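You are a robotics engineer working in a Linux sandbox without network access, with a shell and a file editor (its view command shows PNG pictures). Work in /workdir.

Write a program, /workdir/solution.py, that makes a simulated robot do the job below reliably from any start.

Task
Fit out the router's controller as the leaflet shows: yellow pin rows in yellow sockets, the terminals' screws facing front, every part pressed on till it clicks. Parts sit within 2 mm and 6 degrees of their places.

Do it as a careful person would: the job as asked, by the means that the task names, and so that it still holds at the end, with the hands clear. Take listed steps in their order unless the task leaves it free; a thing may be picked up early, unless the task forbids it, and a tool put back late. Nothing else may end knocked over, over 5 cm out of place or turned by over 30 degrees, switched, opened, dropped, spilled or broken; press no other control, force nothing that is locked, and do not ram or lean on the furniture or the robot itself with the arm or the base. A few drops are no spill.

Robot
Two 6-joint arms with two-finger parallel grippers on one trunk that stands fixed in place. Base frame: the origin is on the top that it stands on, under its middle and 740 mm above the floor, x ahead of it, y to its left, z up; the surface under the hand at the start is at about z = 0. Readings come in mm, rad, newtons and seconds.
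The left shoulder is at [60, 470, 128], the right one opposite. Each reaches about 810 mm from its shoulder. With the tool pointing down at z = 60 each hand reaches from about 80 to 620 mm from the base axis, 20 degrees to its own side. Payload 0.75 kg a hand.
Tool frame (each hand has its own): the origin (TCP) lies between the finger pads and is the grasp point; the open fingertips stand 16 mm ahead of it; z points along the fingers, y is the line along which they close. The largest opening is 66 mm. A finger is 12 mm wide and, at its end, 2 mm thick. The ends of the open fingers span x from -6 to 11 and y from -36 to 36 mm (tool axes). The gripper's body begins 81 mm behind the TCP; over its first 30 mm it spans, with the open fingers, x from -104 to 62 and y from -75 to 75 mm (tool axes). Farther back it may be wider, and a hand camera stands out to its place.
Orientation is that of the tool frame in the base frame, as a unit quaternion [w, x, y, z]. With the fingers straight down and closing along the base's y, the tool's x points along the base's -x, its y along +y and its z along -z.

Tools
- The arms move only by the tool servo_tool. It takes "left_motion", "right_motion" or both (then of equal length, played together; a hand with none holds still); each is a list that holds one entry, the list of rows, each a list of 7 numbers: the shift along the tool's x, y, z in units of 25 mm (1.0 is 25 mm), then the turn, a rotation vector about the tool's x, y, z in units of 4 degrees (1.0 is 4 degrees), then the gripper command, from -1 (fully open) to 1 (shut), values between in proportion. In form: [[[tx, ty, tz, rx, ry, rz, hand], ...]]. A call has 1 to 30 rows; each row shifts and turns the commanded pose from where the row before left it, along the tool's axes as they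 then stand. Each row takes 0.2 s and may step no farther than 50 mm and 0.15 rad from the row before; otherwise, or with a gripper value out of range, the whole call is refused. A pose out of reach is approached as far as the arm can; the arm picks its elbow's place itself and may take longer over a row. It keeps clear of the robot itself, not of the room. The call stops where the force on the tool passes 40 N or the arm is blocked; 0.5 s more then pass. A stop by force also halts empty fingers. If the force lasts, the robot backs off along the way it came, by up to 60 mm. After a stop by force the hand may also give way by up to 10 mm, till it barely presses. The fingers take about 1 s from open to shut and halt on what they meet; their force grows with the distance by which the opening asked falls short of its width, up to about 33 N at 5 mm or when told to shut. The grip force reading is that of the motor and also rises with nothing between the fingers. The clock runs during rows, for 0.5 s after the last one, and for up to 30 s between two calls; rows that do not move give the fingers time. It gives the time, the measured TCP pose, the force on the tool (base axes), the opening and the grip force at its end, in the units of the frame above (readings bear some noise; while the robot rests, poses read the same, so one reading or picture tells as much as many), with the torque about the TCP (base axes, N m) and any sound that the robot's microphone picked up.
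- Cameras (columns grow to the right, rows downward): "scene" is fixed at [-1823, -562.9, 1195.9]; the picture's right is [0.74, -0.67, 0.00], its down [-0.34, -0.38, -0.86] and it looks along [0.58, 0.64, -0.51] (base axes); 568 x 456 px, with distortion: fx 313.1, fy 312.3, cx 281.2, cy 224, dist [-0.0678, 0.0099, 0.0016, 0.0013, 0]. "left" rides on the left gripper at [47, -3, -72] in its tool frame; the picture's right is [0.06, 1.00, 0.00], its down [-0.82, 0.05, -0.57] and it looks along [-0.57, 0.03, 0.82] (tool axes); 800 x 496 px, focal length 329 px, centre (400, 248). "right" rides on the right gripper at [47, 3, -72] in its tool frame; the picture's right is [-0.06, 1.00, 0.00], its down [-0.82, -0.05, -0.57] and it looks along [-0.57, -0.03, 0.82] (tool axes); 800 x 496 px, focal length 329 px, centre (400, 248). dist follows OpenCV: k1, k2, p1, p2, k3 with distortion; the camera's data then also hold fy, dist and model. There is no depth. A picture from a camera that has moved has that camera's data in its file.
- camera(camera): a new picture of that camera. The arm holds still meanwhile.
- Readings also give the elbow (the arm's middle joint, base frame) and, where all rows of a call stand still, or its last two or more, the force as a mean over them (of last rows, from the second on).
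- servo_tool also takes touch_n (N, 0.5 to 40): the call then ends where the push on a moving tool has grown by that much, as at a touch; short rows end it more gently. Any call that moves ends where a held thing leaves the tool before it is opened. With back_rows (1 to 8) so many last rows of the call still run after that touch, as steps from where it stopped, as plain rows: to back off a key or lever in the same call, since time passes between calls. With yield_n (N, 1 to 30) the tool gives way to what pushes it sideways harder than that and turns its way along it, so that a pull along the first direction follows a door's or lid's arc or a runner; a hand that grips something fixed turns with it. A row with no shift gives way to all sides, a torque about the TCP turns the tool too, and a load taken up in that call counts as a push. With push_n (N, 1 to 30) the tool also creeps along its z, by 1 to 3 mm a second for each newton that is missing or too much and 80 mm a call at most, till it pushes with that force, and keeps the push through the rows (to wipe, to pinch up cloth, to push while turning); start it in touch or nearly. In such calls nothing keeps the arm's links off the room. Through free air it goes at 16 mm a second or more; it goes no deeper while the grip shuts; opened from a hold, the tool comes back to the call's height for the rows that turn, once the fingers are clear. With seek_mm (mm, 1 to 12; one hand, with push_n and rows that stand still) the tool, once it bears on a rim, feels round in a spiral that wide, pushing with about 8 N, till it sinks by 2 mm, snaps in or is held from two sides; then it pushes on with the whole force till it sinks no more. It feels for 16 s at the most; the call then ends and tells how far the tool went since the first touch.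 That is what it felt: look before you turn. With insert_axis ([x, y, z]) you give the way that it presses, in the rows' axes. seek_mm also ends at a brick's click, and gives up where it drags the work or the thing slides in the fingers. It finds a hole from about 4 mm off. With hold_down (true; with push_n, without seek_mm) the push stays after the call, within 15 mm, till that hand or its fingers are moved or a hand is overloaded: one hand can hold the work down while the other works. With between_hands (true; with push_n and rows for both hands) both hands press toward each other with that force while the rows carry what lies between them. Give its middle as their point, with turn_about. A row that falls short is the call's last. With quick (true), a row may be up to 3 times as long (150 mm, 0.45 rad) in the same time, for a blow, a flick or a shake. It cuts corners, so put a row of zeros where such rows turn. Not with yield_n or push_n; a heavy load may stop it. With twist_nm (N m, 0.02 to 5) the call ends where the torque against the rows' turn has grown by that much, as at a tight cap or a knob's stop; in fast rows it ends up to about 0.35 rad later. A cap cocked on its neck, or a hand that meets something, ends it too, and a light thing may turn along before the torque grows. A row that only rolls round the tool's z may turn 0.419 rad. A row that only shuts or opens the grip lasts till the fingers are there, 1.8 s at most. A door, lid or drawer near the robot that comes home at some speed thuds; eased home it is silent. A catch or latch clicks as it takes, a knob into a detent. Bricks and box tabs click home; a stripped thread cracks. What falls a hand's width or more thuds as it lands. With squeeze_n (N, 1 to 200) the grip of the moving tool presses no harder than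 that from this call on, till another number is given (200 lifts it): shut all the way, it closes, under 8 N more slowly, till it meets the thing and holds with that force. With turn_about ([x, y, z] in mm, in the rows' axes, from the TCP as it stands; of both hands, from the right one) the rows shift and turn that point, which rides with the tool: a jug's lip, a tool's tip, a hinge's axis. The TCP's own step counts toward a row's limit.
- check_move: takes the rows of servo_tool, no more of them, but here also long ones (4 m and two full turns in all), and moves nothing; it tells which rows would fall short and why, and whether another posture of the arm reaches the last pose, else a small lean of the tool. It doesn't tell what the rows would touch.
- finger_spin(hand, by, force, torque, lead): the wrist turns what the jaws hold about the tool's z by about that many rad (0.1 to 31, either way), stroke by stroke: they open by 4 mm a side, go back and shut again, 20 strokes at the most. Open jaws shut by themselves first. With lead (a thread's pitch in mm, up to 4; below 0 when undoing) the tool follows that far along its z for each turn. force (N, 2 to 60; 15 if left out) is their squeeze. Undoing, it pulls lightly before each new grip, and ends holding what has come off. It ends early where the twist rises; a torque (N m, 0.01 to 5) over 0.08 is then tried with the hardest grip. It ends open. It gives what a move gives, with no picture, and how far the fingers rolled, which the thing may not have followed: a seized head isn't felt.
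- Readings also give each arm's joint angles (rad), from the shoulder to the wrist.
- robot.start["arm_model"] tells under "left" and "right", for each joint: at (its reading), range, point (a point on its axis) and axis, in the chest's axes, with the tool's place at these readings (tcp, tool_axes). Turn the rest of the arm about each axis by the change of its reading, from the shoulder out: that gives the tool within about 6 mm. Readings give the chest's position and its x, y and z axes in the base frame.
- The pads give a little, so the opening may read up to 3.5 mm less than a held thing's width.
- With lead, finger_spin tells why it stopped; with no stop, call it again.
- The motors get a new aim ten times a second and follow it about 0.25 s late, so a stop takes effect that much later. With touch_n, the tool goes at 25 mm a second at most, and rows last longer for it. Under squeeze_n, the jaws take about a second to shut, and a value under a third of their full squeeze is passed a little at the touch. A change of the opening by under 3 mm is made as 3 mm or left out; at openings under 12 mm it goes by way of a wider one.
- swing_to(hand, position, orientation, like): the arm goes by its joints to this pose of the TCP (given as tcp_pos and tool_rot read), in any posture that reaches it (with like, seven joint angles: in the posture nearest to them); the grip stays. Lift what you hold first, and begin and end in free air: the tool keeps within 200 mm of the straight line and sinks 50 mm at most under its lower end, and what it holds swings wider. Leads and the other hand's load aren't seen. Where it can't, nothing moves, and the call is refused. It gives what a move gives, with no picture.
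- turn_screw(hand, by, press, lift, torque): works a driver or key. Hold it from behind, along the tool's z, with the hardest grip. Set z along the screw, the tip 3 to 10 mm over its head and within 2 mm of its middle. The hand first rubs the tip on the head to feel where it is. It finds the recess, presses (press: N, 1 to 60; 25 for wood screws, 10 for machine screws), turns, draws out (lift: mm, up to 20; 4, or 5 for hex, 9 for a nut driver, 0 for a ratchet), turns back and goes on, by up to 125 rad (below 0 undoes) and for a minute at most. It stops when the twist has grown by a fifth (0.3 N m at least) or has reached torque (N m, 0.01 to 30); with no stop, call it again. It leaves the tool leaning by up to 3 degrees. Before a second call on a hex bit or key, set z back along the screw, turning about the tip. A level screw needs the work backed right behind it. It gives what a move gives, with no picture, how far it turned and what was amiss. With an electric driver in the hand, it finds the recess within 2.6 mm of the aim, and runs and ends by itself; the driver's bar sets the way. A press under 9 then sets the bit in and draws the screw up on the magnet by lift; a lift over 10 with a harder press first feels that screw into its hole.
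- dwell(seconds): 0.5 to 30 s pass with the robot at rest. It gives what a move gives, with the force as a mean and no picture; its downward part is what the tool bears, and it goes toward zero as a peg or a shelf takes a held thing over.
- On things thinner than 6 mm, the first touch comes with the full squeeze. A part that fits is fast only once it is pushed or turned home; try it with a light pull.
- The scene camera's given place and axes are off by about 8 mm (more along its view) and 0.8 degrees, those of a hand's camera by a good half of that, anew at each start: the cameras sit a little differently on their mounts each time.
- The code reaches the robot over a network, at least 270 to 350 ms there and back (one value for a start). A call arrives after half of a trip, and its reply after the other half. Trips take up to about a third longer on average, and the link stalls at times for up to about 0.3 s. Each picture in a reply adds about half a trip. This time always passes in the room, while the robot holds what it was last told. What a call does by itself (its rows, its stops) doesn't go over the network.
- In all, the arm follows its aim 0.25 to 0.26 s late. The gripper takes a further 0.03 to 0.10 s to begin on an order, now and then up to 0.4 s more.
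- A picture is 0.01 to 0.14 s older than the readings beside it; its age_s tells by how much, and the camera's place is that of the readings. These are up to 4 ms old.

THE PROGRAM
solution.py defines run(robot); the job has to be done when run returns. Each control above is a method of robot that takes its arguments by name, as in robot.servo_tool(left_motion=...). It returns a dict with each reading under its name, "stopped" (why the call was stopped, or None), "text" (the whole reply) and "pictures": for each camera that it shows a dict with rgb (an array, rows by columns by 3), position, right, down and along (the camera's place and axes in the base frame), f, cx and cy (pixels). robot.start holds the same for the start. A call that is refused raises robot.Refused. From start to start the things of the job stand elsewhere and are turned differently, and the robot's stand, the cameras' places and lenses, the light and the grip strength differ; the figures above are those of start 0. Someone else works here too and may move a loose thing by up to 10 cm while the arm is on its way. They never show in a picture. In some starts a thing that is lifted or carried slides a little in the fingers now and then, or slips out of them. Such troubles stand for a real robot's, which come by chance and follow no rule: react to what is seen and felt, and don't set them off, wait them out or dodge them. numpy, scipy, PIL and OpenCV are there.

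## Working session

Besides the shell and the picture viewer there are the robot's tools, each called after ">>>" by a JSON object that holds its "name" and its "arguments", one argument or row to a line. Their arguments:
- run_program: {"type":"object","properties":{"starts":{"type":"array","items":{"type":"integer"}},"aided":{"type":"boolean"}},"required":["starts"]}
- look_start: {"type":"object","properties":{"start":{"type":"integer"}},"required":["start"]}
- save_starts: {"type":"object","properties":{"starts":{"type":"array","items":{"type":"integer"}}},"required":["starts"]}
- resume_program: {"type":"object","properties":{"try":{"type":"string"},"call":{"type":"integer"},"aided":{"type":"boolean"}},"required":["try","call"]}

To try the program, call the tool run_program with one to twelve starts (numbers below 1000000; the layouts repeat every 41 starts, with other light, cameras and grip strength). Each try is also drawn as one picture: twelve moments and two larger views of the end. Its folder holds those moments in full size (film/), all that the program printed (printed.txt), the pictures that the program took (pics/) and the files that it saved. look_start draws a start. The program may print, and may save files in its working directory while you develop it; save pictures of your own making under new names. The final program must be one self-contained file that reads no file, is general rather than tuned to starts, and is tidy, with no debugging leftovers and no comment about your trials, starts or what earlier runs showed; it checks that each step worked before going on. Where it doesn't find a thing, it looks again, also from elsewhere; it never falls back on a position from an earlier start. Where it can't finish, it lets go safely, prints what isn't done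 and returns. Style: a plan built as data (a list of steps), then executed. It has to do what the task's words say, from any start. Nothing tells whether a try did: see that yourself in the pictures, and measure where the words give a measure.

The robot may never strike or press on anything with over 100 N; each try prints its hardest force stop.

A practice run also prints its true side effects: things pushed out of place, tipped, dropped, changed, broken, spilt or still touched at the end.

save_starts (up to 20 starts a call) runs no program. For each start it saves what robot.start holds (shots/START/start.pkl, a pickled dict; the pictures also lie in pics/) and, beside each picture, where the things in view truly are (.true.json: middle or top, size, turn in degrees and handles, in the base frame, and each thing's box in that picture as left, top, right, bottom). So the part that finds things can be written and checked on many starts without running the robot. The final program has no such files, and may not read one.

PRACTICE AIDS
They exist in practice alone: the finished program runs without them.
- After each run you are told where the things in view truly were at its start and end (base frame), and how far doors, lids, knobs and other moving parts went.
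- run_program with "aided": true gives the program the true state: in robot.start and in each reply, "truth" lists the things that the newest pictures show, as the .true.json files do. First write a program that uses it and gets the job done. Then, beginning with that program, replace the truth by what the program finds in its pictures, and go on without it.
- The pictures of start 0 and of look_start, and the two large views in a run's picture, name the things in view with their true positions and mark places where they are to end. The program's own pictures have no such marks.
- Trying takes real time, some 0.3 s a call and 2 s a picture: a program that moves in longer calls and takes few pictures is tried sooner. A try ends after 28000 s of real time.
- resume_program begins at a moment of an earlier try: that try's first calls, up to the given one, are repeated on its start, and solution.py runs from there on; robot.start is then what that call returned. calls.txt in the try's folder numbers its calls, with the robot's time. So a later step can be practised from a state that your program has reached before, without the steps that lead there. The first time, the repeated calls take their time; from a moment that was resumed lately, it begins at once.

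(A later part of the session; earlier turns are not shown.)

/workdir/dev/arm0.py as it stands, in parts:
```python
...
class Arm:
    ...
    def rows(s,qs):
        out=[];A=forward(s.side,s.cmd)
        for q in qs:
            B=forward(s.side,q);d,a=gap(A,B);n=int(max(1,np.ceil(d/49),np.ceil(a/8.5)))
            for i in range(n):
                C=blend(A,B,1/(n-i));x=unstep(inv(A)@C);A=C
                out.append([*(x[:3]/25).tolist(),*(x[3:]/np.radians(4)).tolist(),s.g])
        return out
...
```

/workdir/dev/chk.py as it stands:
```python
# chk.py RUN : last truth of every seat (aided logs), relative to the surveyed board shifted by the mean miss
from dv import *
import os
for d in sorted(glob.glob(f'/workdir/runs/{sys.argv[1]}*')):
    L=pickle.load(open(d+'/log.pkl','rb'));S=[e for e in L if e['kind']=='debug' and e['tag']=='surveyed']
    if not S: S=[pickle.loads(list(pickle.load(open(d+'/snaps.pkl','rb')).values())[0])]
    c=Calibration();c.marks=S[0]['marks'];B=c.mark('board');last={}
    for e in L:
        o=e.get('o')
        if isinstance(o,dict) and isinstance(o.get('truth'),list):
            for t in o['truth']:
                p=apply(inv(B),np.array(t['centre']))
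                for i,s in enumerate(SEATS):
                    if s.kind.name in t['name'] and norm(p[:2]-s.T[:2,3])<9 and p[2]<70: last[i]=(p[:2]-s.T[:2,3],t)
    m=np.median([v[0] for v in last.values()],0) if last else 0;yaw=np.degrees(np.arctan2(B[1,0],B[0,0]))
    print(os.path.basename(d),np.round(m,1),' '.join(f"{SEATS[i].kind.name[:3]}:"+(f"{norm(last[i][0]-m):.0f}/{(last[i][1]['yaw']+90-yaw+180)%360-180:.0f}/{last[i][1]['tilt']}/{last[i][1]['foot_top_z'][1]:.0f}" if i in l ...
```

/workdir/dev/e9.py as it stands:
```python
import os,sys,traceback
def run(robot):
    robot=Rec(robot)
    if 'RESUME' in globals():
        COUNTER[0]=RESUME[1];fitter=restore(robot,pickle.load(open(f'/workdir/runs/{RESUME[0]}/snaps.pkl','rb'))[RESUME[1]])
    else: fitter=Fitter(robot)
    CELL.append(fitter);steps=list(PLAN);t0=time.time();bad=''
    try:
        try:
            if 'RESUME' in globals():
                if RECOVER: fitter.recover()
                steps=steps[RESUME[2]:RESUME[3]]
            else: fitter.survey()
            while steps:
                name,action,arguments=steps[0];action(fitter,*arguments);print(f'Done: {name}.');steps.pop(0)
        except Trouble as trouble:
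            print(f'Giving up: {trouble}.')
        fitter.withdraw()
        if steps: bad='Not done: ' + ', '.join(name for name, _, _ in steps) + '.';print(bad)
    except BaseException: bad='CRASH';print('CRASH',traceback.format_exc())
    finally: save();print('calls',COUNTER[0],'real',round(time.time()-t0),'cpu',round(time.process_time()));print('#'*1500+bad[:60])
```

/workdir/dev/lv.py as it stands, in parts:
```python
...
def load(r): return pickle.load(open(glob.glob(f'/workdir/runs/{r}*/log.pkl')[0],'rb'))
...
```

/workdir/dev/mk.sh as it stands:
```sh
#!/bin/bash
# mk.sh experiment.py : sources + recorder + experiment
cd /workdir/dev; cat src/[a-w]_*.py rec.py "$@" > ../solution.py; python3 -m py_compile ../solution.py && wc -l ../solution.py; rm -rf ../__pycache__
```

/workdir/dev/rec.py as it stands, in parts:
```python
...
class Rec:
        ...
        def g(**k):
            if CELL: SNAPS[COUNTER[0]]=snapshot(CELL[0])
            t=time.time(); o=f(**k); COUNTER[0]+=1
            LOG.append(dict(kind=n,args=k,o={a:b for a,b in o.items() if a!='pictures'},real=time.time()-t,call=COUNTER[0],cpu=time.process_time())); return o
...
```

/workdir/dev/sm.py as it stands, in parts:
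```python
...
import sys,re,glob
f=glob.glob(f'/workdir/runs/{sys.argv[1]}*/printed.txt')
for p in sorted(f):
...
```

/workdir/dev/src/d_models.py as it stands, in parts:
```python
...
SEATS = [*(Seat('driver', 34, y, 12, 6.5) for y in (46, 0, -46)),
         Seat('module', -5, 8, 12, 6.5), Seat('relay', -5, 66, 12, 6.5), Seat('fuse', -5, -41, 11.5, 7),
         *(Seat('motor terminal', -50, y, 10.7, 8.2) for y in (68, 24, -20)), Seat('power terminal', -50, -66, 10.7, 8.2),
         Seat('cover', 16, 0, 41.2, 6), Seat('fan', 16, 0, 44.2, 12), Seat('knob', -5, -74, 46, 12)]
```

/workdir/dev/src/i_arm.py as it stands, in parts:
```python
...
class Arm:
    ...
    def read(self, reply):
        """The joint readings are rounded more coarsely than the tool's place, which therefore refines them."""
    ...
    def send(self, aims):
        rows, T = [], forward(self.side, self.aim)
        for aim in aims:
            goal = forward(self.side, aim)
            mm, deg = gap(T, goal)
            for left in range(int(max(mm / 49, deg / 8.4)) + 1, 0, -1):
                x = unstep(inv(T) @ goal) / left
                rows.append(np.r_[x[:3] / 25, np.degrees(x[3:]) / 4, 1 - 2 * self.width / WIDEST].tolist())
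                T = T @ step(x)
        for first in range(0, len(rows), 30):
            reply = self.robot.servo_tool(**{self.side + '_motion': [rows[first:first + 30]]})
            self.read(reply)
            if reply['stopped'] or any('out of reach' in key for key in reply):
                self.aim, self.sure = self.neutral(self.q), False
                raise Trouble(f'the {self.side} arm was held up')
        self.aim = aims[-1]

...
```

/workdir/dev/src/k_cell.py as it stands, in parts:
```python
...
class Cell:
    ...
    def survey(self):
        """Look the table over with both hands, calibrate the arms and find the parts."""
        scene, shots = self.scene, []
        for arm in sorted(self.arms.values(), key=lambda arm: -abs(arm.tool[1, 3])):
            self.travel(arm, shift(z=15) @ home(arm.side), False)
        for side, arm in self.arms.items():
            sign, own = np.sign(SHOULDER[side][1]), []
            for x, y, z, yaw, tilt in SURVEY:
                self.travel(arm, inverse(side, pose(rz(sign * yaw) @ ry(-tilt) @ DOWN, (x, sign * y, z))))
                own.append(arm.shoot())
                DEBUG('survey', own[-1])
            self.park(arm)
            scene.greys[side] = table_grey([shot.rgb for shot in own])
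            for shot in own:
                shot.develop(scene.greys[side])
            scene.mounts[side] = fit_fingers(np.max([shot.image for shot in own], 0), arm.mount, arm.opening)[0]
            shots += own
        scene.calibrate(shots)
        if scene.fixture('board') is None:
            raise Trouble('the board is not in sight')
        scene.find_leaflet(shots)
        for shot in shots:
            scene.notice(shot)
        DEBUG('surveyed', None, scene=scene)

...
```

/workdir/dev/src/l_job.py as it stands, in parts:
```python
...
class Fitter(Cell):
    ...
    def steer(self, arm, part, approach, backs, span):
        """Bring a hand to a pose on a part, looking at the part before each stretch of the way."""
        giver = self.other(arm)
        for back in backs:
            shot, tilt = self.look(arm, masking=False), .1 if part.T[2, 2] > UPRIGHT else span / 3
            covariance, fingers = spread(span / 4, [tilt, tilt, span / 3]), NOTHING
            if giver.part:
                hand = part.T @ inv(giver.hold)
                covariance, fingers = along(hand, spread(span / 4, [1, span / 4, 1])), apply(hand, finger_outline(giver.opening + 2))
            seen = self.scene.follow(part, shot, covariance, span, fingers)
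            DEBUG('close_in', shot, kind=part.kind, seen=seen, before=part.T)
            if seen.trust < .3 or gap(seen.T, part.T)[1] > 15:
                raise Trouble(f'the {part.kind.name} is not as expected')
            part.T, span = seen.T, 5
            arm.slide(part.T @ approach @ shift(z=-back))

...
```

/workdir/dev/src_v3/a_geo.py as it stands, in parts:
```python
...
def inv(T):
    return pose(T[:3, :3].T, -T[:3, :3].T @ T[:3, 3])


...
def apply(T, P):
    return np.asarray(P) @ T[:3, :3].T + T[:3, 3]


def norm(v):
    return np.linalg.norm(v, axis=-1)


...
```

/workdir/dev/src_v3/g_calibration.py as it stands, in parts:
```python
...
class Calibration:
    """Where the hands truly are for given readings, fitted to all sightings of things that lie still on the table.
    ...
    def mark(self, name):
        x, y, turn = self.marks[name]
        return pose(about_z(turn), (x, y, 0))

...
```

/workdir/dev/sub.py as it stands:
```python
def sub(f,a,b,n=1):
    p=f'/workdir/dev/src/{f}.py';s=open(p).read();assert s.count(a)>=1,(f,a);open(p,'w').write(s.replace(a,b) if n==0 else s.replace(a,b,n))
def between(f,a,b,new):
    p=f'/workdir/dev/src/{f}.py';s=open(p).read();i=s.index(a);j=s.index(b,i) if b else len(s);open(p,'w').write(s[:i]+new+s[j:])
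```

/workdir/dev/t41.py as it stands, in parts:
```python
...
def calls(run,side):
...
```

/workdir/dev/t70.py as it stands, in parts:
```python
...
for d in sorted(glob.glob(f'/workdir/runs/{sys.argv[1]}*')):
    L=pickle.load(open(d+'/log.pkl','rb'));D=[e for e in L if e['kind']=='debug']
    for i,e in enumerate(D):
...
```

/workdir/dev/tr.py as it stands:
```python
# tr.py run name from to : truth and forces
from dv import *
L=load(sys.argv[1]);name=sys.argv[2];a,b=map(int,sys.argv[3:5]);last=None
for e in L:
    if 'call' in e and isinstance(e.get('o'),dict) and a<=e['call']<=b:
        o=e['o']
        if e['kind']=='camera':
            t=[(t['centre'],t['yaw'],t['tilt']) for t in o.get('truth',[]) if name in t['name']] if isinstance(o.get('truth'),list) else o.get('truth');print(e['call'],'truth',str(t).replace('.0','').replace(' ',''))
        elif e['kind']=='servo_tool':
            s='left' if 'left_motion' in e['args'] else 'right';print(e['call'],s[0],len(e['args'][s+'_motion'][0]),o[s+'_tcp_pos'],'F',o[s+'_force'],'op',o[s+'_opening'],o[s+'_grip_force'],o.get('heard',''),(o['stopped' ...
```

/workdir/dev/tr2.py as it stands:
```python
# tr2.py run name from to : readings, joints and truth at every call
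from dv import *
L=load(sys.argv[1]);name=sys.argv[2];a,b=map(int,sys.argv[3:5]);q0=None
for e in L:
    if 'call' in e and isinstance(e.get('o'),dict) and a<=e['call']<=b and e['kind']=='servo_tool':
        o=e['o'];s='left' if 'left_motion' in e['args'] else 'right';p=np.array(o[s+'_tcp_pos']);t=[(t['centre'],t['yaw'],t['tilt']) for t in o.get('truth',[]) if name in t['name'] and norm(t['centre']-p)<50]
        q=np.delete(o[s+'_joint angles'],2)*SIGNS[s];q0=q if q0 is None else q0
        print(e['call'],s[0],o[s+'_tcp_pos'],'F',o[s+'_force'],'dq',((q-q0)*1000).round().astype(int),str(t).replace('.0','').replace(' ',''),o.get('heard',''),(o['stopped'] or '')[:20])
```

View /tmp/v/o.png

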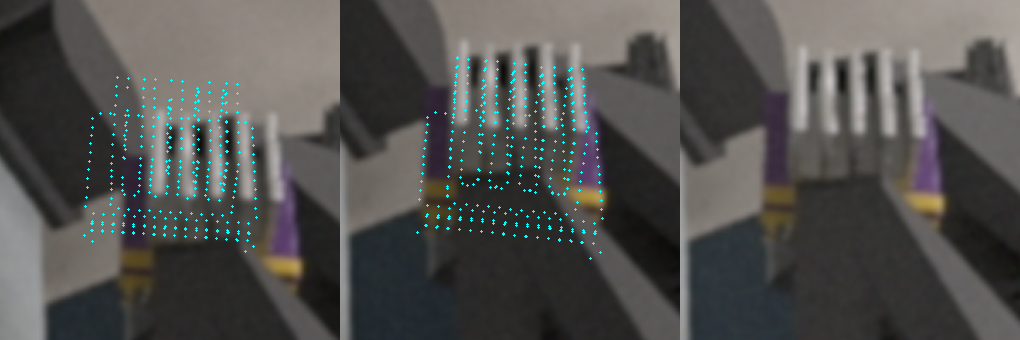

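```bash
cd /workdir/dev; sed -i 's/if seen.trust < .3 or gap(seen.T, part.T)\[1\] > 15/if seen.trust < .22 or gap(seen.T, part.T)[1] > 15/' src/l_job.py; python3 sm.py 022_start8 189 247 | grep -v "inspect.*\[-\?0,-\?0,-\?0," | cut -c1-110; python3 tr.py 022_start8 module 195 247 | grep "truth \[(" | sed 's/truth//' | tr '\n' ' '
```

```text
189 gripped opening 17.1 width 18.0 miss [-0.23,-0.16,-0.19]
191 inspect module t0.71 s0.95 px 0.1 gain 0.9900000095367432 [0.2,0,0.3,-0.4,-0.2,0.1]
191 SEAT module left cost 0.02 y 8.0 opening 32.1 tool [0.1,-3.1,20.2,-126.9,-127.1,0.3]
195 gauge [-0.08,1.44,23.9] worst 1.45 tilt 0.21
197 gauge [-0.02,0.61,12.75] worst 0.62 tilt 0.13
200 gauge [0.02,-0.69,5.34] worst 0.7 tilt 0.04
203 gauge [0.03,-0.62,5.22] worst 0.63 tilt 0.15
204 pressed force 9 clicks 0 z 40.88
205 pressed force 16 clicks 0 z 40.27
206 pressed force 23 clicks 0 z 37.64
207 pressed force 29 clicks 0 z 37.65
209 inspect module t0.75 s0.95 px 6.91 gain 1.1699999570846558 [-0.5,-0,-1.2,-0.1,-4.8,-0.2]
209 gauge [0.07,-0.82,3.22] worst 0.93 tilt 2.95
213 witness module t0.21 s0.42 [-0,0.6,1.7,2.7,-0.3,-0.2]
213 gauge [0.18,1.09,8.9] worst 1.16 tilt 0.35
217 witness module t0.27 s0.45 [0,0.2,0.2,-4.4,0.1,-0.2]
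217 gauge [0.08,-1.05,5.03] worst 1.14 tilt 2.89
221 witness module t0.38 s0.47 [0,-0.1,-0.5,1.5,-0.1,-0.1]
221 gauge [0.11,0.32,5.58] worst 0.38 tilt 0.93
222 pressed force 9 clicks 0 z 38.53
223 pressed force 16 clicks 0 z 38.37
224 pressed force 23 clicks 0 z 38.27
227 witness module t0.32 s0.47 [0,0.1,-0.1,0.4,-0,0]
227 gauge [0.12,0.01,3.54] worst 0.31 tilt 0.98
230 witness module t0.33 s0.48 [0,0.1,-0.1,0.1,-0,0.1]
230 gauge [0.13,0.67,4.17] worst 0.79 tilt 0.27
234 witness module t0.38 s0.47 [0,0.2,0.1,-0.2,-0.1,0.1]
234 gauge [0.17,1.94,6.22] worst 2.0 tilt 0.25
238 witness module t0.35 s0.47 [-0.1,-0.1,0,0.1,-0.1,0.2]
238 gauge [0.13,1.52,6.26] worst 1.59 tilt 0.12
239 pressed force 9 clicks 0 z 39.87
240 pressed force 16 clicks 0 z 38.67
241 pressed force 23 clicks 0 z 38.26
244 witness module t0.30 s0.46 [0,0,-0,1.1,-0.1,-0.1]
244 gauge [0.12,0.57,3.53] worst 0.72 tilt 0.71
246 TAMP module left cost 0.0 spot [0,0]
195  [([212,-40,44],-90,0)] 197  [([212,-41,33],-90,0)] 200  [([212,-43,25],-90,0)] 203  [([212,-43,25],-90,0)] 209  [([212,-42,23],-90,7)] 212  [([212,-40,29],-90,2)] 213  [([212,-40,29],-90,2)] 216  [([212,-42,25],-90,3)] 217  [([212,-42,25],-90,3)] 220  [([212,-41,26],-90,2)] 221  [([212,-41,26],-90,2)] 226  [([212,-42,24],-89,1)] 227  [([212,-42,24],-89,1)] 229  [([212,-41,24],-90,1)] 230  [([212,-41,24],-90,1)] 233  [([212,-40,26],-90,0)] 234  [([212,-40,26],-90,0)] 237  [([212,-40,26],-90,1)] 238  [([212,-40,27],-90,1)] 243  [([212,-41,24],-90,1)] 244  [([212,-41,24],-90,1)] 
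```

```bash
cd /workdir/dev; grep -l "slipped" /workdir/runs/*/printed.txt; cat > ed_tmp.py <<'EOF'
from sub import *
sub('i_arm',"""            reply = self.robot.servo_tool(**{self.side + '_motion': [rows[first:first + 30]]})
            self.read(reply)
            if reply['stopped']""","""            try:
                reply = self.robot.servo_tool(**{self.side + '_motion': [rows[first:first + 30]]})
                self.read(reply)
            except self.robot.Refused:
                reply = {'stopped': 'refused'}
            if reply['stopped']""")
EOF
python3 ed_tmp.py; rm ed_tmp.py; sed -i "s/print('#'\*1500+bad\[:60\])/print('#'*3000+bad[:60])/" e9.py; ./mk.sh e9.py
```

```text
2248 ../solution.py
```

>>> {"name": "run_program", "arguments": {
  "starts": [9,10,11,12,13,14],
  "aided": true
}}

```text
start 9: the program ran to its end; ended at 1923 s after 886 calls; force stops 13, the hardest at 46 N; side effects: none; picture: runs/023_start9/film.png
truly, at the start (base frame, mm): stepper driver middle [369.0, 224.0, 11.0], turned 82.0 degrees; processor module middle [275.0, 111.0, 18.0], turned -140.0 degrees; fuse middle [243.0, 253.0, 2.0], turned -2.0 degrees; motor terminal middle [243.0, 187.0, 21.0], turned -102.0 degrees; motor terminal middle [224.0, 147.0, 16.0], turned -179.0 degrees; power terminal middle [223.0, 106.0, 21.0], turned -114.0 degrees; cover middle [190.0, -290.0, 8.0], turned -177.0 degrees; fan middle [332.0, -105.0, 14.0], turned 137.0 degrees; speed knob middle [339.0, -200.0, 9.0], turned 65.0 degrees; controller leaflet middle [493.0, -6.0, 133.0], turned -91.0 degrees
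truly, at the end (base frame, mm): stepper driver middle [251.0, -100.0, 23.0], turned -89.0 degrees; stepper driver middle [251.0, -146.0, 23.0], turned -89.0 degrees; stepper driver middle [251.0, -54.0, 23.0], turned -89.0 degrees; processor module middle [212.0, -91.0, 20.0], turned -90.0 degrees; motor terminal middle [167.0, -32.0, 22.0], turned -90.0 degrees; motor terminal middle [167.0, -76.0, 22.0], turned -89.0 degrees; motor terminal middle [167.0, -120.0, 22.0], turned -89.0 degrees; cover middle [233.0, -100.0, 50.0], turned -90.0 degrees; fan middle [233.0, -100.0, 59.0], turned 91.0 degrees; speed knob middle [212.0, -174.0, 55.0], turned 27.0 degrees; stop pin middle [230.0, -658.0, 26.0], turned -90.0 degrees; heel post middle [285.0, -680.0, 31.0], turned -90.0 degrees; stop pin middle [230.0, -710.0, 26.0], turned -90.0 degrees; heel post middle [285.0, -740.0, 31.0], turned -90.0 degrees
#####################################################################################################################################################################################################################################################################################################################################################################################################################################################################################################################################################################################################################################################################################################################################################################################################################################################################################################################################################################################################################################################################################################################################################################################################################################################################################################################################################################################################################################################################################################################################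##############################################################################################################################################################################################################################################################################################################################################################################################################################################################################################################################################################################################################################################################################################################################################################################################################################################################################################################################################################################################################################################################

start 10: the program ran to its end; ended at 2305 s after 1090 calls; force stops 21, the hardest at 47 N; side effects: none; picture: runs/023_start10/film.png
truly, at the start (base frame, mm): stepper driver middle [260.0, 328.0, 11.0], turned 131.0 degrees; stepper driver middle [301.0, -27.0, 17.0], turned -179.0 degrees; processor module middle [402.0, -29.0, 8.0], turned 74.0 degrees; fuse middle [304.0, -205.0, 2.0], turned 69.0 degrees; motor terminal middle [301.0, 240.0, 16.0], turned 47.0 degrees; motor terminal middle [263.0, 126.0, 21.0], turned -114.0 degrees; cover middle [160.0, -260.0, 8.0], turned 153.0 degrees; fan middle [124.0, -28.0, 14.0], turned -85.0 degrees; speed knob middle [296.0, -323.0, 9.0], turned -66.0 degrees; controller leaflet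 middle [569.0, -65.0, 133.0], turned -93.0 degrees
truly, at the end (base frame, mm): stepper driver middle [301.0, -50.0, 23.0], turned -90.0 degrees; processor module middle [262.0, -41.0, 20.0], turned -90.0 degrees; relay middle [262.0, 16.0, 24.0], turned -89.0 degrees; motor terminal middle [217.0, 18.0, 22.0], turned -90.0 degrees; motor terminal middle [217.0, -70.0, 22.0], turned -89.0 degrees; motor terminal middle [217.0, -26.0, 22.0], turned -89.0 degrees; power terminal middle [217.0, -116.0, 22.0], turned -89.0 degrees; cover middle [283.0, -50.0, 50.0], turned -90.0 degrees; fan middle [283.0, -50.0, 59.0], turned -179.0 degrees; speed knob middle [262.0, -124.0, 55.0], turned -85.0 degrees; stop pin middle [280.0, -608.0, 26.0], turned -90.0 degrees; rest button middle [225.0, -608.0, 21.0], turned -90.0 degrees; heel post middle [335.0, -630.0, 31.0], turned -90.0 degrees; stop pin middle [280.0, -660.0, 26.0], turned -90.0 degrees; rest button middle [225.0, -660.0, 21.0], turned -90.0 degrees; heel post middle [335.0, -690.0, 31.0], turned -90.0 degrees
#############################################################################################################################################################################################################################################################################################################################################################################################################################################################################################################################################################################################################################################################################################################################################################################################################################################################################################################################################################################################################################################################################################################################################################################################################################################################################################################################################################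######################################################################################################################################################################################################################################################################################################################################################################################################################################################################################################################################################################################################################################################################################################################################################################################################################################################################################################################################################################################################################################################################################################################################################################################################################################

start 11: the program ran to its end; ended at 1364 s after 579 calls; force stops 2, the hardest at 43 N; side effects: none; picture: runs/023_start11/film.png
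truly, at the start (base frame, mm): stepper driver middle [359.0, 217.0, 11.0], turned -4.0 degrees; stepper driver middle [340.0, 96.0, 11.0], turned -121.0 degrees; relay middle [365.0, 167.0, 8.0], turned -64.0 degrees; fuse middle [337.0, -5.0, 2.0], turned 12.0 degrees; cover middle [25.0, -205.0, 8.0], turned 121.0 degrees; fan middle [359.0, -453.0, 14.0], turned 162.0 degrees; speed knob middle [366.0, -88.0, 9.0], turned 116.0 degrees; controller leaflet middle [507.0, -164.0, 133.0], turned -85.0 degrees
truly, at the end (base frame, mm): relay middle [212.0, -34.0, 24.0], turned 90.0 degrees; motor terminal middle [167.0, -32.0, 22.0], turned -89.0 degrees; motor terminal middle [167.0, -76.0, 22.0], turned -90.0 degrees; motor terminal middle [167.0, -120.0, 22.0], turned -90.0 degrees; power terminal middle [167.0, -166.0, 22.0], turned -90.0 degrees; cover middle [233.0, -100.0, 50.0], turned -90.0 degrees; fan middle [233.0, -100.0, 59.0], turned 90.0 degrees; speed knob middle [212.0, -174.0, 55.0], turned 116.0 degrees; controller leaflet middle [508.0, -164.0, 133.0], turned -85.0 degrees; stop pin middle [230.0, -658.0, 26.0], turned -90.0 degrees; heel post middle [285.0, -680.0, 31.0], turned -90.0 degrees; rest button middle [175.0, -658.0, 21.0], turned -90.0 degrees; stop pin middle [230.0, -710.0, 26.0], turned -90.0 degrees; heel post middle [285.0, -740.0, 31.0], turned -90.0 degrees
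################################################################################################################################################################################################################################################################################################################################################################################################################################################################################################################################################################################################################################################################################################################################################################################################################################################################################################################################################################################################################################################################################################################################################################################################################################################################################################################################################################################################################################################################################################################################################################################################################################################################################################################################################################################################################################################################################################################################################################################################################################################################################################################################################################################################################################################################################################################################################################################################################################################################################################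###################################################################################################

start 12: the program ran to its end; ended at 1275 s after 552 calls; force stops 0; side effects: none; picture: runs/023_start12/film.png
truly, at the start (base frame, mm): stepper driver middle [411.0, -24.0, 7.0], turned -2.0 degrees; stepper driver middle [330.0, 277.0, 17.0], turned 27.0 degrees; stepper driver middle [263.0, -138.0, 17.0], turned 37.0 degrees; processor module middle [562.0, 246.0, 8.0], turned -123.0 degrees; relay middle [400.0, 169.0, 18.0], turned 139.0 degrees; motor terminal middle [309.0, 230.0, 21.0], turned -92.0 degrees; motor terminal middle [372.0, 236.0, 21.0], turned -91.0 degrees; motor terminal middle [274.0, 168.0, 21.0], turned -116.0 degrees; power terminal middle [309.0, 128.0, 21.0], turned -81.0 degrees; cover middle [175.0, -267.0, 8.0], turned 27.0 degrees; fan middle [457.0, -146.0, 14.0], turned -178.0 degrees; speed knob middle [312.0, -330.0, 9.0], turned -59.0 degrees; controller leaflet middle [615.0, -24.0, 133.0], turned -89.0 degrees
truly, at the end (base frame, mm): processor module middle [312.0, -41.0, 20.0], turned -90.0 degrees; relay middle [312.0, 16.0, 24.0], turned 91.0 degrees; fuse middle [312.0, -91.0, 21.0], turned 90.0 degrees; motor terminal middle [267.0, -26.0, 22.0], turned -89.0 degrees; motor terminal middle [267.0, 18.0, 22.0], turned -90.0 degrees; motor terminal middle [267.0, -70.0, 22.0], turned -90.0 degrees; power terminal middle [267.0, -116.0, 22.0], turned -89.0 degrees; cover middle [333.0, -50.0, 50.0], turned -90.0 degrees; fan middle [333.0, -50.0, 59.0], turned -179.0 degrees; speed knob middle [312.0, -124.0, 55.0], turned -102.0 degrees; rest button middle [275.0, -608.0, 21.0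], turned -90.0 degrees; stop pin middle [330.0, -608.0, 26.0], turned -90.0 degrees; heel post middle [385.0, -630.0, 31.0], turned -90.0 degrees; rest button middle [275.0, -660.0, 21.0], turned -90.0 degrees; stop pin middle [330.0, -660.0, 26.0], turned -90.0 degrees; heel post middle [385.0, -690.0, 31.0], turned -90.0 degrees
##################################################################################################################################################################################################################################################################################################################################################################################################################################################################################################################################################################################################################################################################################################################################################################################################################################################################################################################################################################################################################################################################################################################################################################################################################################################################################################################################################################################################################################################################################################################################################################################################################################################################################################################################################################################################################################################################################################################################################################################################################################################################################################################################################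#################################################################################################################################################################################################################################################################################################################################################################################################################################################

start 13: the program ran to its end; ended at 1318 s after 583 calls; force stops 1, the hardest at 41 N; side effects: none; picture: runs/023_start13/film.png
truly, at the start (base frame, mm): stepper driver middle [293.0, -225.0, 11.0], turned -167.0 degrees; processor module middle [310.0, 164.0, 18.0], turned -12.0 degrees; fuse middle [402.0, -41.0, 2.0], turned 52.0 degrees; motor terminal middle [252.0, 179.0, 21.0], turned -77.0 degrees; motor terminal middle [271.0, 104.0, 16.0], turned -13.0 degrees; cover middle [374.0, -438.0, 8.0], turned -114.0 degrees; speed knob middle [403.0, -123.0, 9.0], turned 161.0 degrees; controller leaflet middle [564.0, -17.0, 133.0], turned -90.0 degrees
truly, at the end (base frame, mm): stepper driver middle [301.0, -146.0, 23.0], turned -90.0 degrees; motor terminal middle [217.0, -32.0, 22.0], turned -90.0 degrees; motor terminal middle [217.0, -76.0, 22.0], turned -89.0 degrees; motor terminal middle [217.0, -120.0, 22.0], turned -89.0 degrees; power terminal middle [217.0, -166.0, 22.0], turned -90.0 degrees; cover middle [283.0, -100.0, 50.0], turned -90.0 degrees; fan middle [283.0, -100.0, 59.0], turned 90.0 degrees; speed knob middle [262.0, -174.0, 55.0], turned 121.0 degrees; stop pin middle [280.0, -658.0, 26.0], turned -90.0 degrees; rest button middle [225.0, -658.0, 21.0], turned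 -90.0 degrees; heel post middle [335.0, -680.0, 31.0], turned -90.0 degrees; stop pin middle [280.0, -710.0, 26.0], turned -90.0 degrees; rest button middle [225.0, -710.0, 21.0], turned -90.0 degrees; heel post middle [335.0, -740.0, 31.0], turned -90.0 degrees
########################################################################################################################################################################################################################################################################################################################################################################################################################################################################################################################################################################################################################################################################################################################################################################################################################################################################################################################################################################################################################################################################################################################################################################################################################################################################################################################################################################################################################################################################################################################################################################################################################################################################################################################################################################################################################################################################################################################################################################################################################################################################################################################################################################################################################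###########################################################################################################################################################################################################################################################################################################################################################################

start 14: the program ran to its end; ended at 1975 s after 889 calls; force stops 8, the hardest at 49 N; side effects: none; picture: runs/023_start14/film.png
truly, at the start (base frame, mm): stepper driver middle [451.0, 162.0, 11.0], turned 1.0 degrees; stepper driver middle [424.0, 288.0, 11.0], turned -88.0 degrees; stepper driver middle [347.0, 38.0, 17.0], turned 40.0 degrees; fuse middle [297.0, -13.0, 12.0], turned -94.0 degrees; motor terminal middle [344.0, 126.0, 21.0], turned -58.0 degrees; motor terminal middle [352.0, 200.0, 21.0], turned -109.0 degrees; motor terminal middle [302.0, 194.0, 16.0], turned -91.0 degrees; cover middle [206.0, -370.0, 8.0], turned 101.0 degrees; fan middle [439.0, -408.0, 14.0], turned 103.0 degrees; speed knob middle [323.0, -251.0, 9.0], turned 64.0 degrees; controller leaflet middle [574.0, -26.0, 133.0], turned -87.0 degrees
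truly, at the end (base frame, mm): relay middle [312.0, 16.0, 24.0], turned -90.0 degrees; motor terminal middle [267.0, -70.0, 22.0], turned -90.0 degrees; motor terminal middle [267.0, -26.0, 22.0], turned -90.0 degrees; motor terminal middle [267.0, 18.0, 22.0], turned -90.0 degrees; power terminal middle [267.0, -116.0, 22.0], turned -90.0 degrees; cover middle [333.0, -50.0, 50.0], turned -90.0 degrees; fan middle [333.0, -50.0, 59.0], turned 91.0 degrees; speed knob middle [312.0, -124.0, 55.0], turned 45.0 degrees; rest button middle [275.0, -608.0, 21.0], turned -90.0 degrees; stop pin middle [330.0, -608.0, 26.0], turned -90.0 degrees; heel post middle [385.0, -630.0, 31.0], turned -90.0 degrees; rest button middle [275.0, -660.0, 21.0], turned -90.0 degrees; stop pin middle [330.0, -660.0, 26.0], turned -90.0 degrees; heel post middle [385.0, -690.0, 31.0], turned -90.0 degrees; rest button middle [275.0, -712.0, 21.0], turned -90.0 degrees; stop pin middle [330.0, -712.0, 26.0], turned -90.0 degrees
#############################################################################################################################################################################################################################################################################################################################################################################################################################################################################################################################################################################################################################################################################################################################################################################################################################################################################################################################################################################################################################################################################################################################################################################################################################################################################################################################################################################################################################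######################################################################################################################################################################################################################################################################################################################################################################################################################################################################################################################################################################################################################################################################################################################################################################################################################################################################################################################################################################################################################################################################################################################################################################
```

```bash
cd /workdir/dev; cat > s.sh <<'EOF'
#!/bin/bash
python3 chk.py $1; python3 sm.py $1 | sed -E 's/ \[[a-z]{3} -?[0-9.]+ [0-3]\]//g; s/ !calls.*//; s/ ok / /g; s/\[-?[0-9]+,-?[0-9]+,-?[0-9]+\]\/[0-9]+//' | grep -v -E '^[0-9]+ [a-z]+ [lr] ([0-9]+pass )?[0-9]+seat (g[0-6] F[0-9]+|[0-9]+tamp g0 F[0-9]+) *$' | tr '\n' ';' | sed 's/;==/\n==/g'; echo
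EOF
chmod +x s.sh; ./s.sh 023
```

```text
023_start10 [-1.2  2.4] dri:0/0/1/32 dri:0/0/1/34 dri:0/1/0/34 mod:1/0/0/27 rel:0/1/1/36 fus:1/2/2/31 mot:0/0/0/33 mot:0/1/0/33 mot:0/1/0/33 pow:0/1/0/33 cov:0/0/0/57 fan:0/-89/0/73 kno:0/5/0/64
023_start11 [ 2.6 -1.8] dri:1/2/1/34 dri:0/2/0/34 dri:1/1/0/34 mod:1/1/0/27 rel:1/-179/2/36 fus:1/2/0/31 mot:1/2/0/33 mot:0/1/0/33 mot:0/1/0/33 pow:1/1/0/33 cov:0/1/0/57 fan:0/-179/1/74 kno:1/-153/0/64
023_start12 [-3.3 -2. ] dri:0/-0/2/33 dri:0/-0/1/34 dri:0/-0/1/33 mod:1/-0/1/28 rel:0/-179/1/36 fus:0/180/0/31 mot:0/-0/0/33 mot:0/1/0/33 mot:0/-0/0/33 pow:0/1/0/33 cov:0/-0/0/57 fan:0/-89/1/74 kno:0/-12/0/64
023_start13 [-5.3  3.8] dri:1/1/1/36 dri:0/1/0/34 dri:1/1/0/34 mod:1/1/1/28 rel:1/1/1/36 fus:1/1/1/31 mot:1/1/0/33 mot:1/2/0/33 mot:1/2/0/33 pow:1/1/0/33 cov:0/1/0/57 fan:0/-179/0/73 kno:1/-148/0/64
023_start14 [2.  0.7] dri:0/-0/0/34 dri:0/1/0/34 dri:0/-0/0/34 mod:0/-0/0/29 rel:0/-0/2/36 fus:1/180/1/31 mot:0/-0/0/33 mot:0/-0/0/33 mot:0/-0/0/33 pow:0/-0/0/33 cov:0/-0/0/57 fan:0/-179/0/73 kno:0/135/0/64
023_start9 [-4.8  2.3] dri:0/1/0/34 dri:0/1/0/34 dri:0/1/0/34 mod:1/-0/1/28 rel:0/180/2/36 fus:1/-178/2/31 mot:0/-0/0/33 mot:0/1/0/33 mot:0/1/0/33 pow:0/1/0/33 cov:0/-0/0/57 fan:0/-179/0/73 kno:0/117/0/64
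== 023_start10;28 driver l 40put !driver is not where it was.;184 module r 193seat !module does not go in. 328seat !module does not go in. 446put;545 fuse r 553pass 568seat !fuse does not go in. 665seat !fuse does not go in. 764put;873 motor l 881pass 897seat g3 F23  !motor terminal is not where it was.
== 023_start11;112 driver l 120pass !driver is not as expected. 127pass 144seat g3 F23 
== 023_start12
== 023_start13;200 relay r 209pass 223seat !left arm was held up. !The relay has slipped out of fingers. !relay is not where it was. ? ?
== 023_start14;71 driver l 81pass 96seat g6 F23  !driver is not where it was.;126 driver l 135pass 151seat g7 F16 ;185 fuse l 195put;236 relay l 244pass 258seat g9 F16 ;301 fuse l 310pass 336seat 393tamp !fuse is not as expected.;405 fuse r 414pass !grip on fuse is not right. 432pass 447seat !fuse has slid in fingers. 503put;513 fuse l 521pass 539seat 565tamp !fuse is not as expected.;731 power l 740pass 754seat g3 F16  [dri -0.8 12] 773tamp
== 023_start9;178 module l 186seat !module does not go in. 313seat !module does not go in. 452put;
```

```bash
cd /workdir/dev; cat > t75.py <<'EOF'
# truth history of the seated parts: centre z / tilt / top, when changed
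from dv import *
for d in sorted(glob.glob(f'/workdir/runs/{sys.argv[1]}*')):
    L=pickle.load(open(d+'/log.pkl','rb'));S=[e for e in L if e['kind']=='debug' and e['tag']=='surveyed'];c=Calibration();c.marks=S[0]['marks'];B=c.mark('board');H={}
    for e in L:
        o=e.get('o')
        if isinstance(o,dict) and isinstance(o.get('truth'),list):
            for t in o['truth']:
                p=apply(inv(B),np.array(t['centre']))
                for i,s in enumerate(SEATS):
                    if s.kind.name in t['name'] and norm(p[:2]-s.T[:2,3])<9 and p[2]<70:
                        v=(t['centre'][2],t['tilt'],*t['foot_top_z']);h=H.setdefault(i,[])
                        if not h or h[-1][1]!=v: h.append((e.get('call'),v))
    for i in map(int,sys.argv[2:]): print(d[-7:],SEATS[i].kind.name,str(H[i][-6:]).replace('.0','').replace(' ',''))
EOF
python3 t75.py 023_start13 0 1 3;python3 t75.py 023_start10 0 1 3; python3 t75.py 023_start14 3 0 1 2; python3 sm.py 023_start13 | head -4
```

```text
start13 driver [(60,(29,1,17,40)),(61,(28,1,17,40)),(62,(27,1,16,38)),(63,(25,2,14,36)),(64,(24,2,13,36)),(65,(24,1,13,36))]
start13 driver [(103,(33,0,22,44)),(104,(29,0,18,40)),(106,(28,0,17,39)),(107,(27,0,16,38)),(108,(23,0,11,34)),(109,(23,0,12,34))]
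start13 module [(171,(34,0,26,42)),(173,(28,0,20,36)),(174,(25,0,17,33)),(176,(24,1,16,32)),(177,(22,1,14,30)),(193,(20,1,12,28))]
start10 driver [(89,(29,0,18,40)),(90,(29,0,17,40)),(91,(28,0,17,39)),(92,(26,1,15,37)),(93,(22,1,11,33)),(94,(21,1,10,32))]
start10 driver [(128,(34,0,23,45)),(129,(28,0,17,40)),(131,(28,0,17,39)),(132,(24,0,13,35)),(133,(23,0,12,34)),(134,(23,1,12,34))]
start10 module [(477,(22,6,13,32)),(478,(22,6,12,32)),(489,(22,5,13,32)),(490,(22,3,13,31)),(491,(20,0,12,28)),(492,(20,0,12,27))]
start14 module [(222,(26,0,18,34)),(224,(28,0,20,36)),(225,(25,0,17,33)),(227,(24,0,16,32)),(228,(23,0,15,31)),(229,(21,0,13,29))]
start14 driver [(169,(32,1,21,43)),(172,(30,1,18,41)),(173,(29,1,18,41)),(176,(28,1,17,39)),(177,(23,1,12,34)),(179,(23,0,12,34))]
start14 driver [(61,(29,0,18,40)),(63,(28,0,17,39)),(64,(26,0,15,37)),(65,(23,1,11,34)),(66,(23,1,12,34)),(67,(23,0,12,34))]
start14 driver [(111,(32,1,21,43)),(112,(29,1,18,40)),(114,(28,1,17,39)),(115,(27,1,16,38)),(116,(23,1,12,34)),(118,(23,0,12,34))]
28 driver[295,-229,12]/180 r 37pass 53seat g3 F23 ok  [dri 0.4 1]
71 driver[180,4,14]/179 l 79pass 96seat g3 F23 ok  [dri -0.7 0]
115 driver[189,171,13]/126 l 123pass 140seat g3 F23 ok  [dri -0.6 0]
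158 module[319,159,19]/0 l 167seat 183tamp g0 F16 ok  [mod 0.0 1]
```

```bash
cd /workdir/dev; python3 sm.py 023_start9 178 250 | grep -v "inspect.*\[-\?0,-\?0,-\?0," | cut -c1-100; python3 tr.py 023_start9 module 186 313 | grep "truth \[(" | sed 's/truth//' | uniq -f1| tr '\n' ' '; python3 sm.py 023_start9 | sed -n 4,6p
```

```text
178 examine module t0.75 s1.00 [0.9,-2.1,-3,-5.4,-2,-0.9]
178 PICK module left cost 0.67 at [278,107,18] tilt 0.0 width 18.0 opening 32.0 lean 15.0
180 close_in module t0.78 s1.00 [0.8,-0.8,-2.6,-0.1,0,-0.4]
182 close_in module t0.71 s1.00 [0,0,0.7,-0,0,-0]
184 gripped opening 17.0 width 18.0 miss [0.93,0.18,0.46]
186 inspect module t0.65 s0.94 px 0.11 gain 1.0 [0.3,-0,0.6,0.2,0.9,-0.5]
186 SEAT module left cost 0.99 y 8.0 opening 32.0 tool [-0.1,1.3,20.2,119.3,118.2,-16.1]
189 gauge [-0.82,-0.88,23.88] worst 1.24 tilt 0.22
191 gauge [-1.47,-0.69,15.35] worst 1.67 tilt 0.16
194 gauge [0.01,-0.09,5.64] worst 0.1 tilt 0.04
195 pressed force 9 clicks 0 z 39.92
196 pressed force 16 clicks 0 z 39.39
197 pressed force 23 clicks 0 z 39.43
198 pressed force 29 clicks 0 z 39.43
200 gauge [-0.02,0.29,4.11] worst 0.57 tilt 0.36
205 witness module t0.49 s0.42 [-0.1,0.4,0.1,-0.7,-0.1,-0.1]
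205 gauge [-0.41,1.13,8.36] worst 1.3 tilt 0.16
209 witness module t0.50 s0.42 [0,-0.1,-0.1,-0.3,-0.3,-0.3]
209 gauge [-0.03,-0.27,4.89] worst 0.34 tilt 0.19
210 pressed force 9 clicks 0 z 39.76
211 pressed force 16 clicks 0 z 39.54
212 pressed force 23 clicks 0 z 39.54
213 pressed force 29 clicks 0 z 39.44
216 witness module t0.50 s0.44 [-0,0.1,0,-0.6,0,-0.2]
216 gauge [-0.07,-0.15,4.14] worst 0.22 tilt 0.59
219 witness module t0.42 s0.45 [-0.1,0.1,-0,0.9,-0.1,-0.1]
219 gauge [0.13,1.68,11.07] worst 1.69 tilt 0.75
223 witness module t0.51 s0.43 [0.1,-0.3,-0.1,-0.8,-0.3,0]
223 gauge [0,0.23,4.66] worst 0.3 tilt 0.52
226 inspect module t0.63 s0.93 px 2.06 gain 1.1399999856948853 [0.6,0.1,-1,0.1,1.8,-0.7]
227 witness module t0.51 s0.43 [-0,-0.7,-0.7,-0.7,-0.1,0.2]
227 gauge [0.12,1.7,5.26] worst 1.86 tilt 1.0
231 witness module t0.47 s0.41 [-0,0.1,0,-0.2,0,-0.2]
231 gauge [0.04,1.31,5.84] worst 1.34 tilt 0.14
232 pressed force 9 clicks 0 z 40.77
233 pressed force 16 clicks 0 z 40.47
234 pressed force 23 clicks 0 z 39.46
235 pressed force 29 clicks 0 z 39.47
237 inspect module t0.64 s0.93 px 5.84 gain 1.190000057220459 [0.3,0,-1.1,0.3,3.6,-0]
238 witness module t0.46 s0.43 [0,-0.8,-0.8,-1.8,-0.1,0]
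238 gauge [0.1,1.28,4.42] worst 1.32 tilt 1.29
241 witness module t0.47 s0.42 [-0,-0,-0.1,-0.2,-0,-0.1]
241 gauge [0.09,1.04,5] worst 1.09 tilt 0.4
244 inspect module t0.66 s0.93 px 2.15 gain 1.1299999952316284 [0.5,-0,-0.9,0.4,2,-0.2]
245 witness module t0.47 s0.43 [-0,-0.6,-0.6,-0.9,-0.2,0.1]
245 gauge [-1.16,-2.23,6.2] worst 2.53 tilt 0.65
249 witness module t0.44 s0.43 [-0,0.1,-0,-0.7,-0.2,-0.2]
249 gauge [0.03,-1,5.28] worst 1.01 tilt 0.54
250 pressed force 9 clicks 0 z 39.62
186  [([274,110,55],-140,0)] 189  [([211,-92,44],-90,0)] 191  [([210,-92,36],-90,1)] 194  [([212,-92,26],-90,1)] 200  [([212,-91,24],-89,0)] 204  [([212,-91,29],-90,1)] 208  [([212,-92,25],-90,1)] 215  [([212,-92,24],-89,0)] 218  [([212,-90,31],-90,1)] 222  [([212,-91,25],-90,1)] 226  [([212,-90,26],-90,1)] 227  [([212,-90,25],-90,1)] 230  [([212,-91,26],-90,0)] 231  [([212,-90,26],-90,0)] 237  [([212,-91,25],-90,3)] 240  [([212,-91,25],-90,2)] 244  [([211,-94,27],-90,1)] 248  [([212,-93,26],-90,0)] 254  [([212,-92,25],-90,1)] 257  [([212,-91,28],-90,1)] 261  [([212,-92,25],-90,0)] 265  [([212,-92,25],-90,1)] 269  [([214,-90,26],-89,0)] 270  [([214,-91,26],-89,0)] 273  [([212,-92,25],-89,1)] 283  [([210,-93,30],-90,1)] 284  [([211,-93,30],-90,1)] 287  [([212,-92,25],-90,1)] 291  [([212,-91,26],-90,1)] 295  [([209,-92,25],-90,1)] 299  [([212,-93,26],-90,1)] 303  [([212,-92,25],-90,1)] 309  [([212,-92,25],-89,1)] 313  [([212,-90,46],-89,1)] 178 module[278,107,18]/0 l 186seat !module does not go in. 313seat !module does not go in. 452put
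473 module[361,299,10]/0 l 484seat 512tamp g0 F16 ok  [mod 0.5 2]
528 relay[100,-165,9]/91 r 537pass 551seat g5 F23 ok  [rel 0.0 1]
```

```bash
cd /workdir/dev; python3 tr2.py 023_start10 driver 88 98 | sed -E 's/dq \[[^]]*\]//' | cut -c1-150; python3 sm.py 023_start10 88 99; python3 tr2.py 023_start13 driver 59 68 | sed -E 's/dq \[[^]]*\]//' | cut -c1-150;  cat > t76.py <<'EOF'
# final foot heights of the seated parts over all runs
from dv import *
import collections
F=collections.defaultdict(list)
for d in sorted(sum((glob.glob(f'/workdir/runs/{a}*') for a in sys.argv[1:]),[])):
    L=pickle.load(open(d+'/log.pkl','rb'));S=[e for e in L if e['kind']=='debug' and e['tag']=='surveyed'];c=Calibration();c.marks=S[0]['marks'];B=c.mark('board');H={}
    for e in L:
        o=e.get('o')
        if isinstance(o,dict) and isinstance(o.get('truth'),list):
            for t in o['truth']:
                p=apply(inv(B),np.array(t['centre']))
                for i,s in enumerate(SEATS):
                    if s.kind.name in t['name'] and norm(p[:2]-s.T[:2,3])<9 and p[2]<70: H[i]=(t['centre'][2]+sum(t['foot_top_z']))/3
    for i,v in H.items(): F[SEATS[i].kind.name].append(round(v,1))
for k,v in F.items(): print(k,sorted(collections.Counter(v).items()))
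EOF
python3 t76.py 018 022 023
```

```text
88 r [302.1, -4.5, 50.6] F [-3.4, -5.7, -3.3]  [([300,-4,31],-90,1)]  
89 r [303.9, -4.7, 47.9] F [2.6, 4.2, 8.1]  [([301,-4,29],-90,0)]  
91 r [304.1, -4.5, 47.2] F [-0.5, 0.5, 13.3]  [([302,-4,28],-90,0)]  
92 r [303.8, -4.6, 45.2] F [0.9, 1.5, 17.5]  [([301,-4,26],-90,1)]  
93 r [303.6, -4.5, 41.1] F [2.8, 6.4, 23.2]  [([301,-4,22],-90,1)] snap 
94 r [303.6, -4.5, 40.5] F [-1.1, 1.4, 0.1]  [([301,-4,21],-90,1)]  
95 r [303.7, -4.4, 40.7] F [0.4, 0.9, 0.4]  [([301,-4,21],-90,1)]  
96 r [304.6, -4.2, 78.5] F [-1.7, -5.6, -2.3]  []  
98 r [279.0, -384.7, 270.4] F [0.7, -0.6, 0.9]  []  
90 inspect driver t0.76 s0.77 px 0.64 gain 1.0 [-0,0,-0,0,0,0]
90 gauge [0.43,0.12,5.18] worst 0.46 tilt 0.05
91 pressed force 9 clicks 0 z 46.63
92 pressed force 16 clicks 0 z 44.61
93 pressed force 23 clicks 1 z 40.51
96 SEATED clicked True
97 check driver t0.72 s1.00 [0,0.1,-1.7,-1.3,0.1,-0.1]
97 STANDS driver stands [-1.71,-0.08,-1.28]
59 l [305.5, -41.0, 36.0] F [-1.7, 1.9, -0.8]  [([300,-52,30],-90,0)]  
60 l [306.0, -42.4, 34.2] F [2.1, -3.4, 9.1]  [([301,-54,29],-90,1)]  
62 l [306.1, -42.2, 32.9] F [3.0, -5.4, 10.5]  [([301,-54,27],-90,1)]  
63 l [305.6, -42.3, 30.7] F [5.7, -11.9, 16.8]  [([301,-54,25],-90,2)]  
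64 l [305.5, -42.3, 30.5] F [1.2, -4.0, 23.3]  [([301,-54,24],-90,2)] snap 
65 l [305.5, -42.7, 29.8] F [0.1, -1.8, -0.3]  [([301,-54,24],-90,1)]  
66 l [305.6, -42.7, 30.0] F [0.1, -0.5, -1.4]  [([301,-54,24],-90,1)]  
67 l [306.6, -32.7, 67.4] F [5.8, -9.1, 1.3]  [([301,-54,24],-90,1)]  
driver [(21.0, 1), (21.3, 1), (22.0, 2), (22.7, 1), (23.0, 35), (23.3, 1), (23.7, 1), (24.0, 2), (24.3, 1)]
module [(19.3, 2), (19.7, 5), (20.0, 5), (21.0, 3)]
relay [(23.7, 2), (24.0, 12), (24.3, 1)]
fuse [(21.0, 3), (21.3, 8), (21.7, 2), (22.0, 2)]
motor terminal [(22.0, 45)]
power terminal [(22.0, 15)]
cover [(49.7, 15)]
fan [(59.0, 13), (59.3, 2)]
knob [(55.0, 15)]
```

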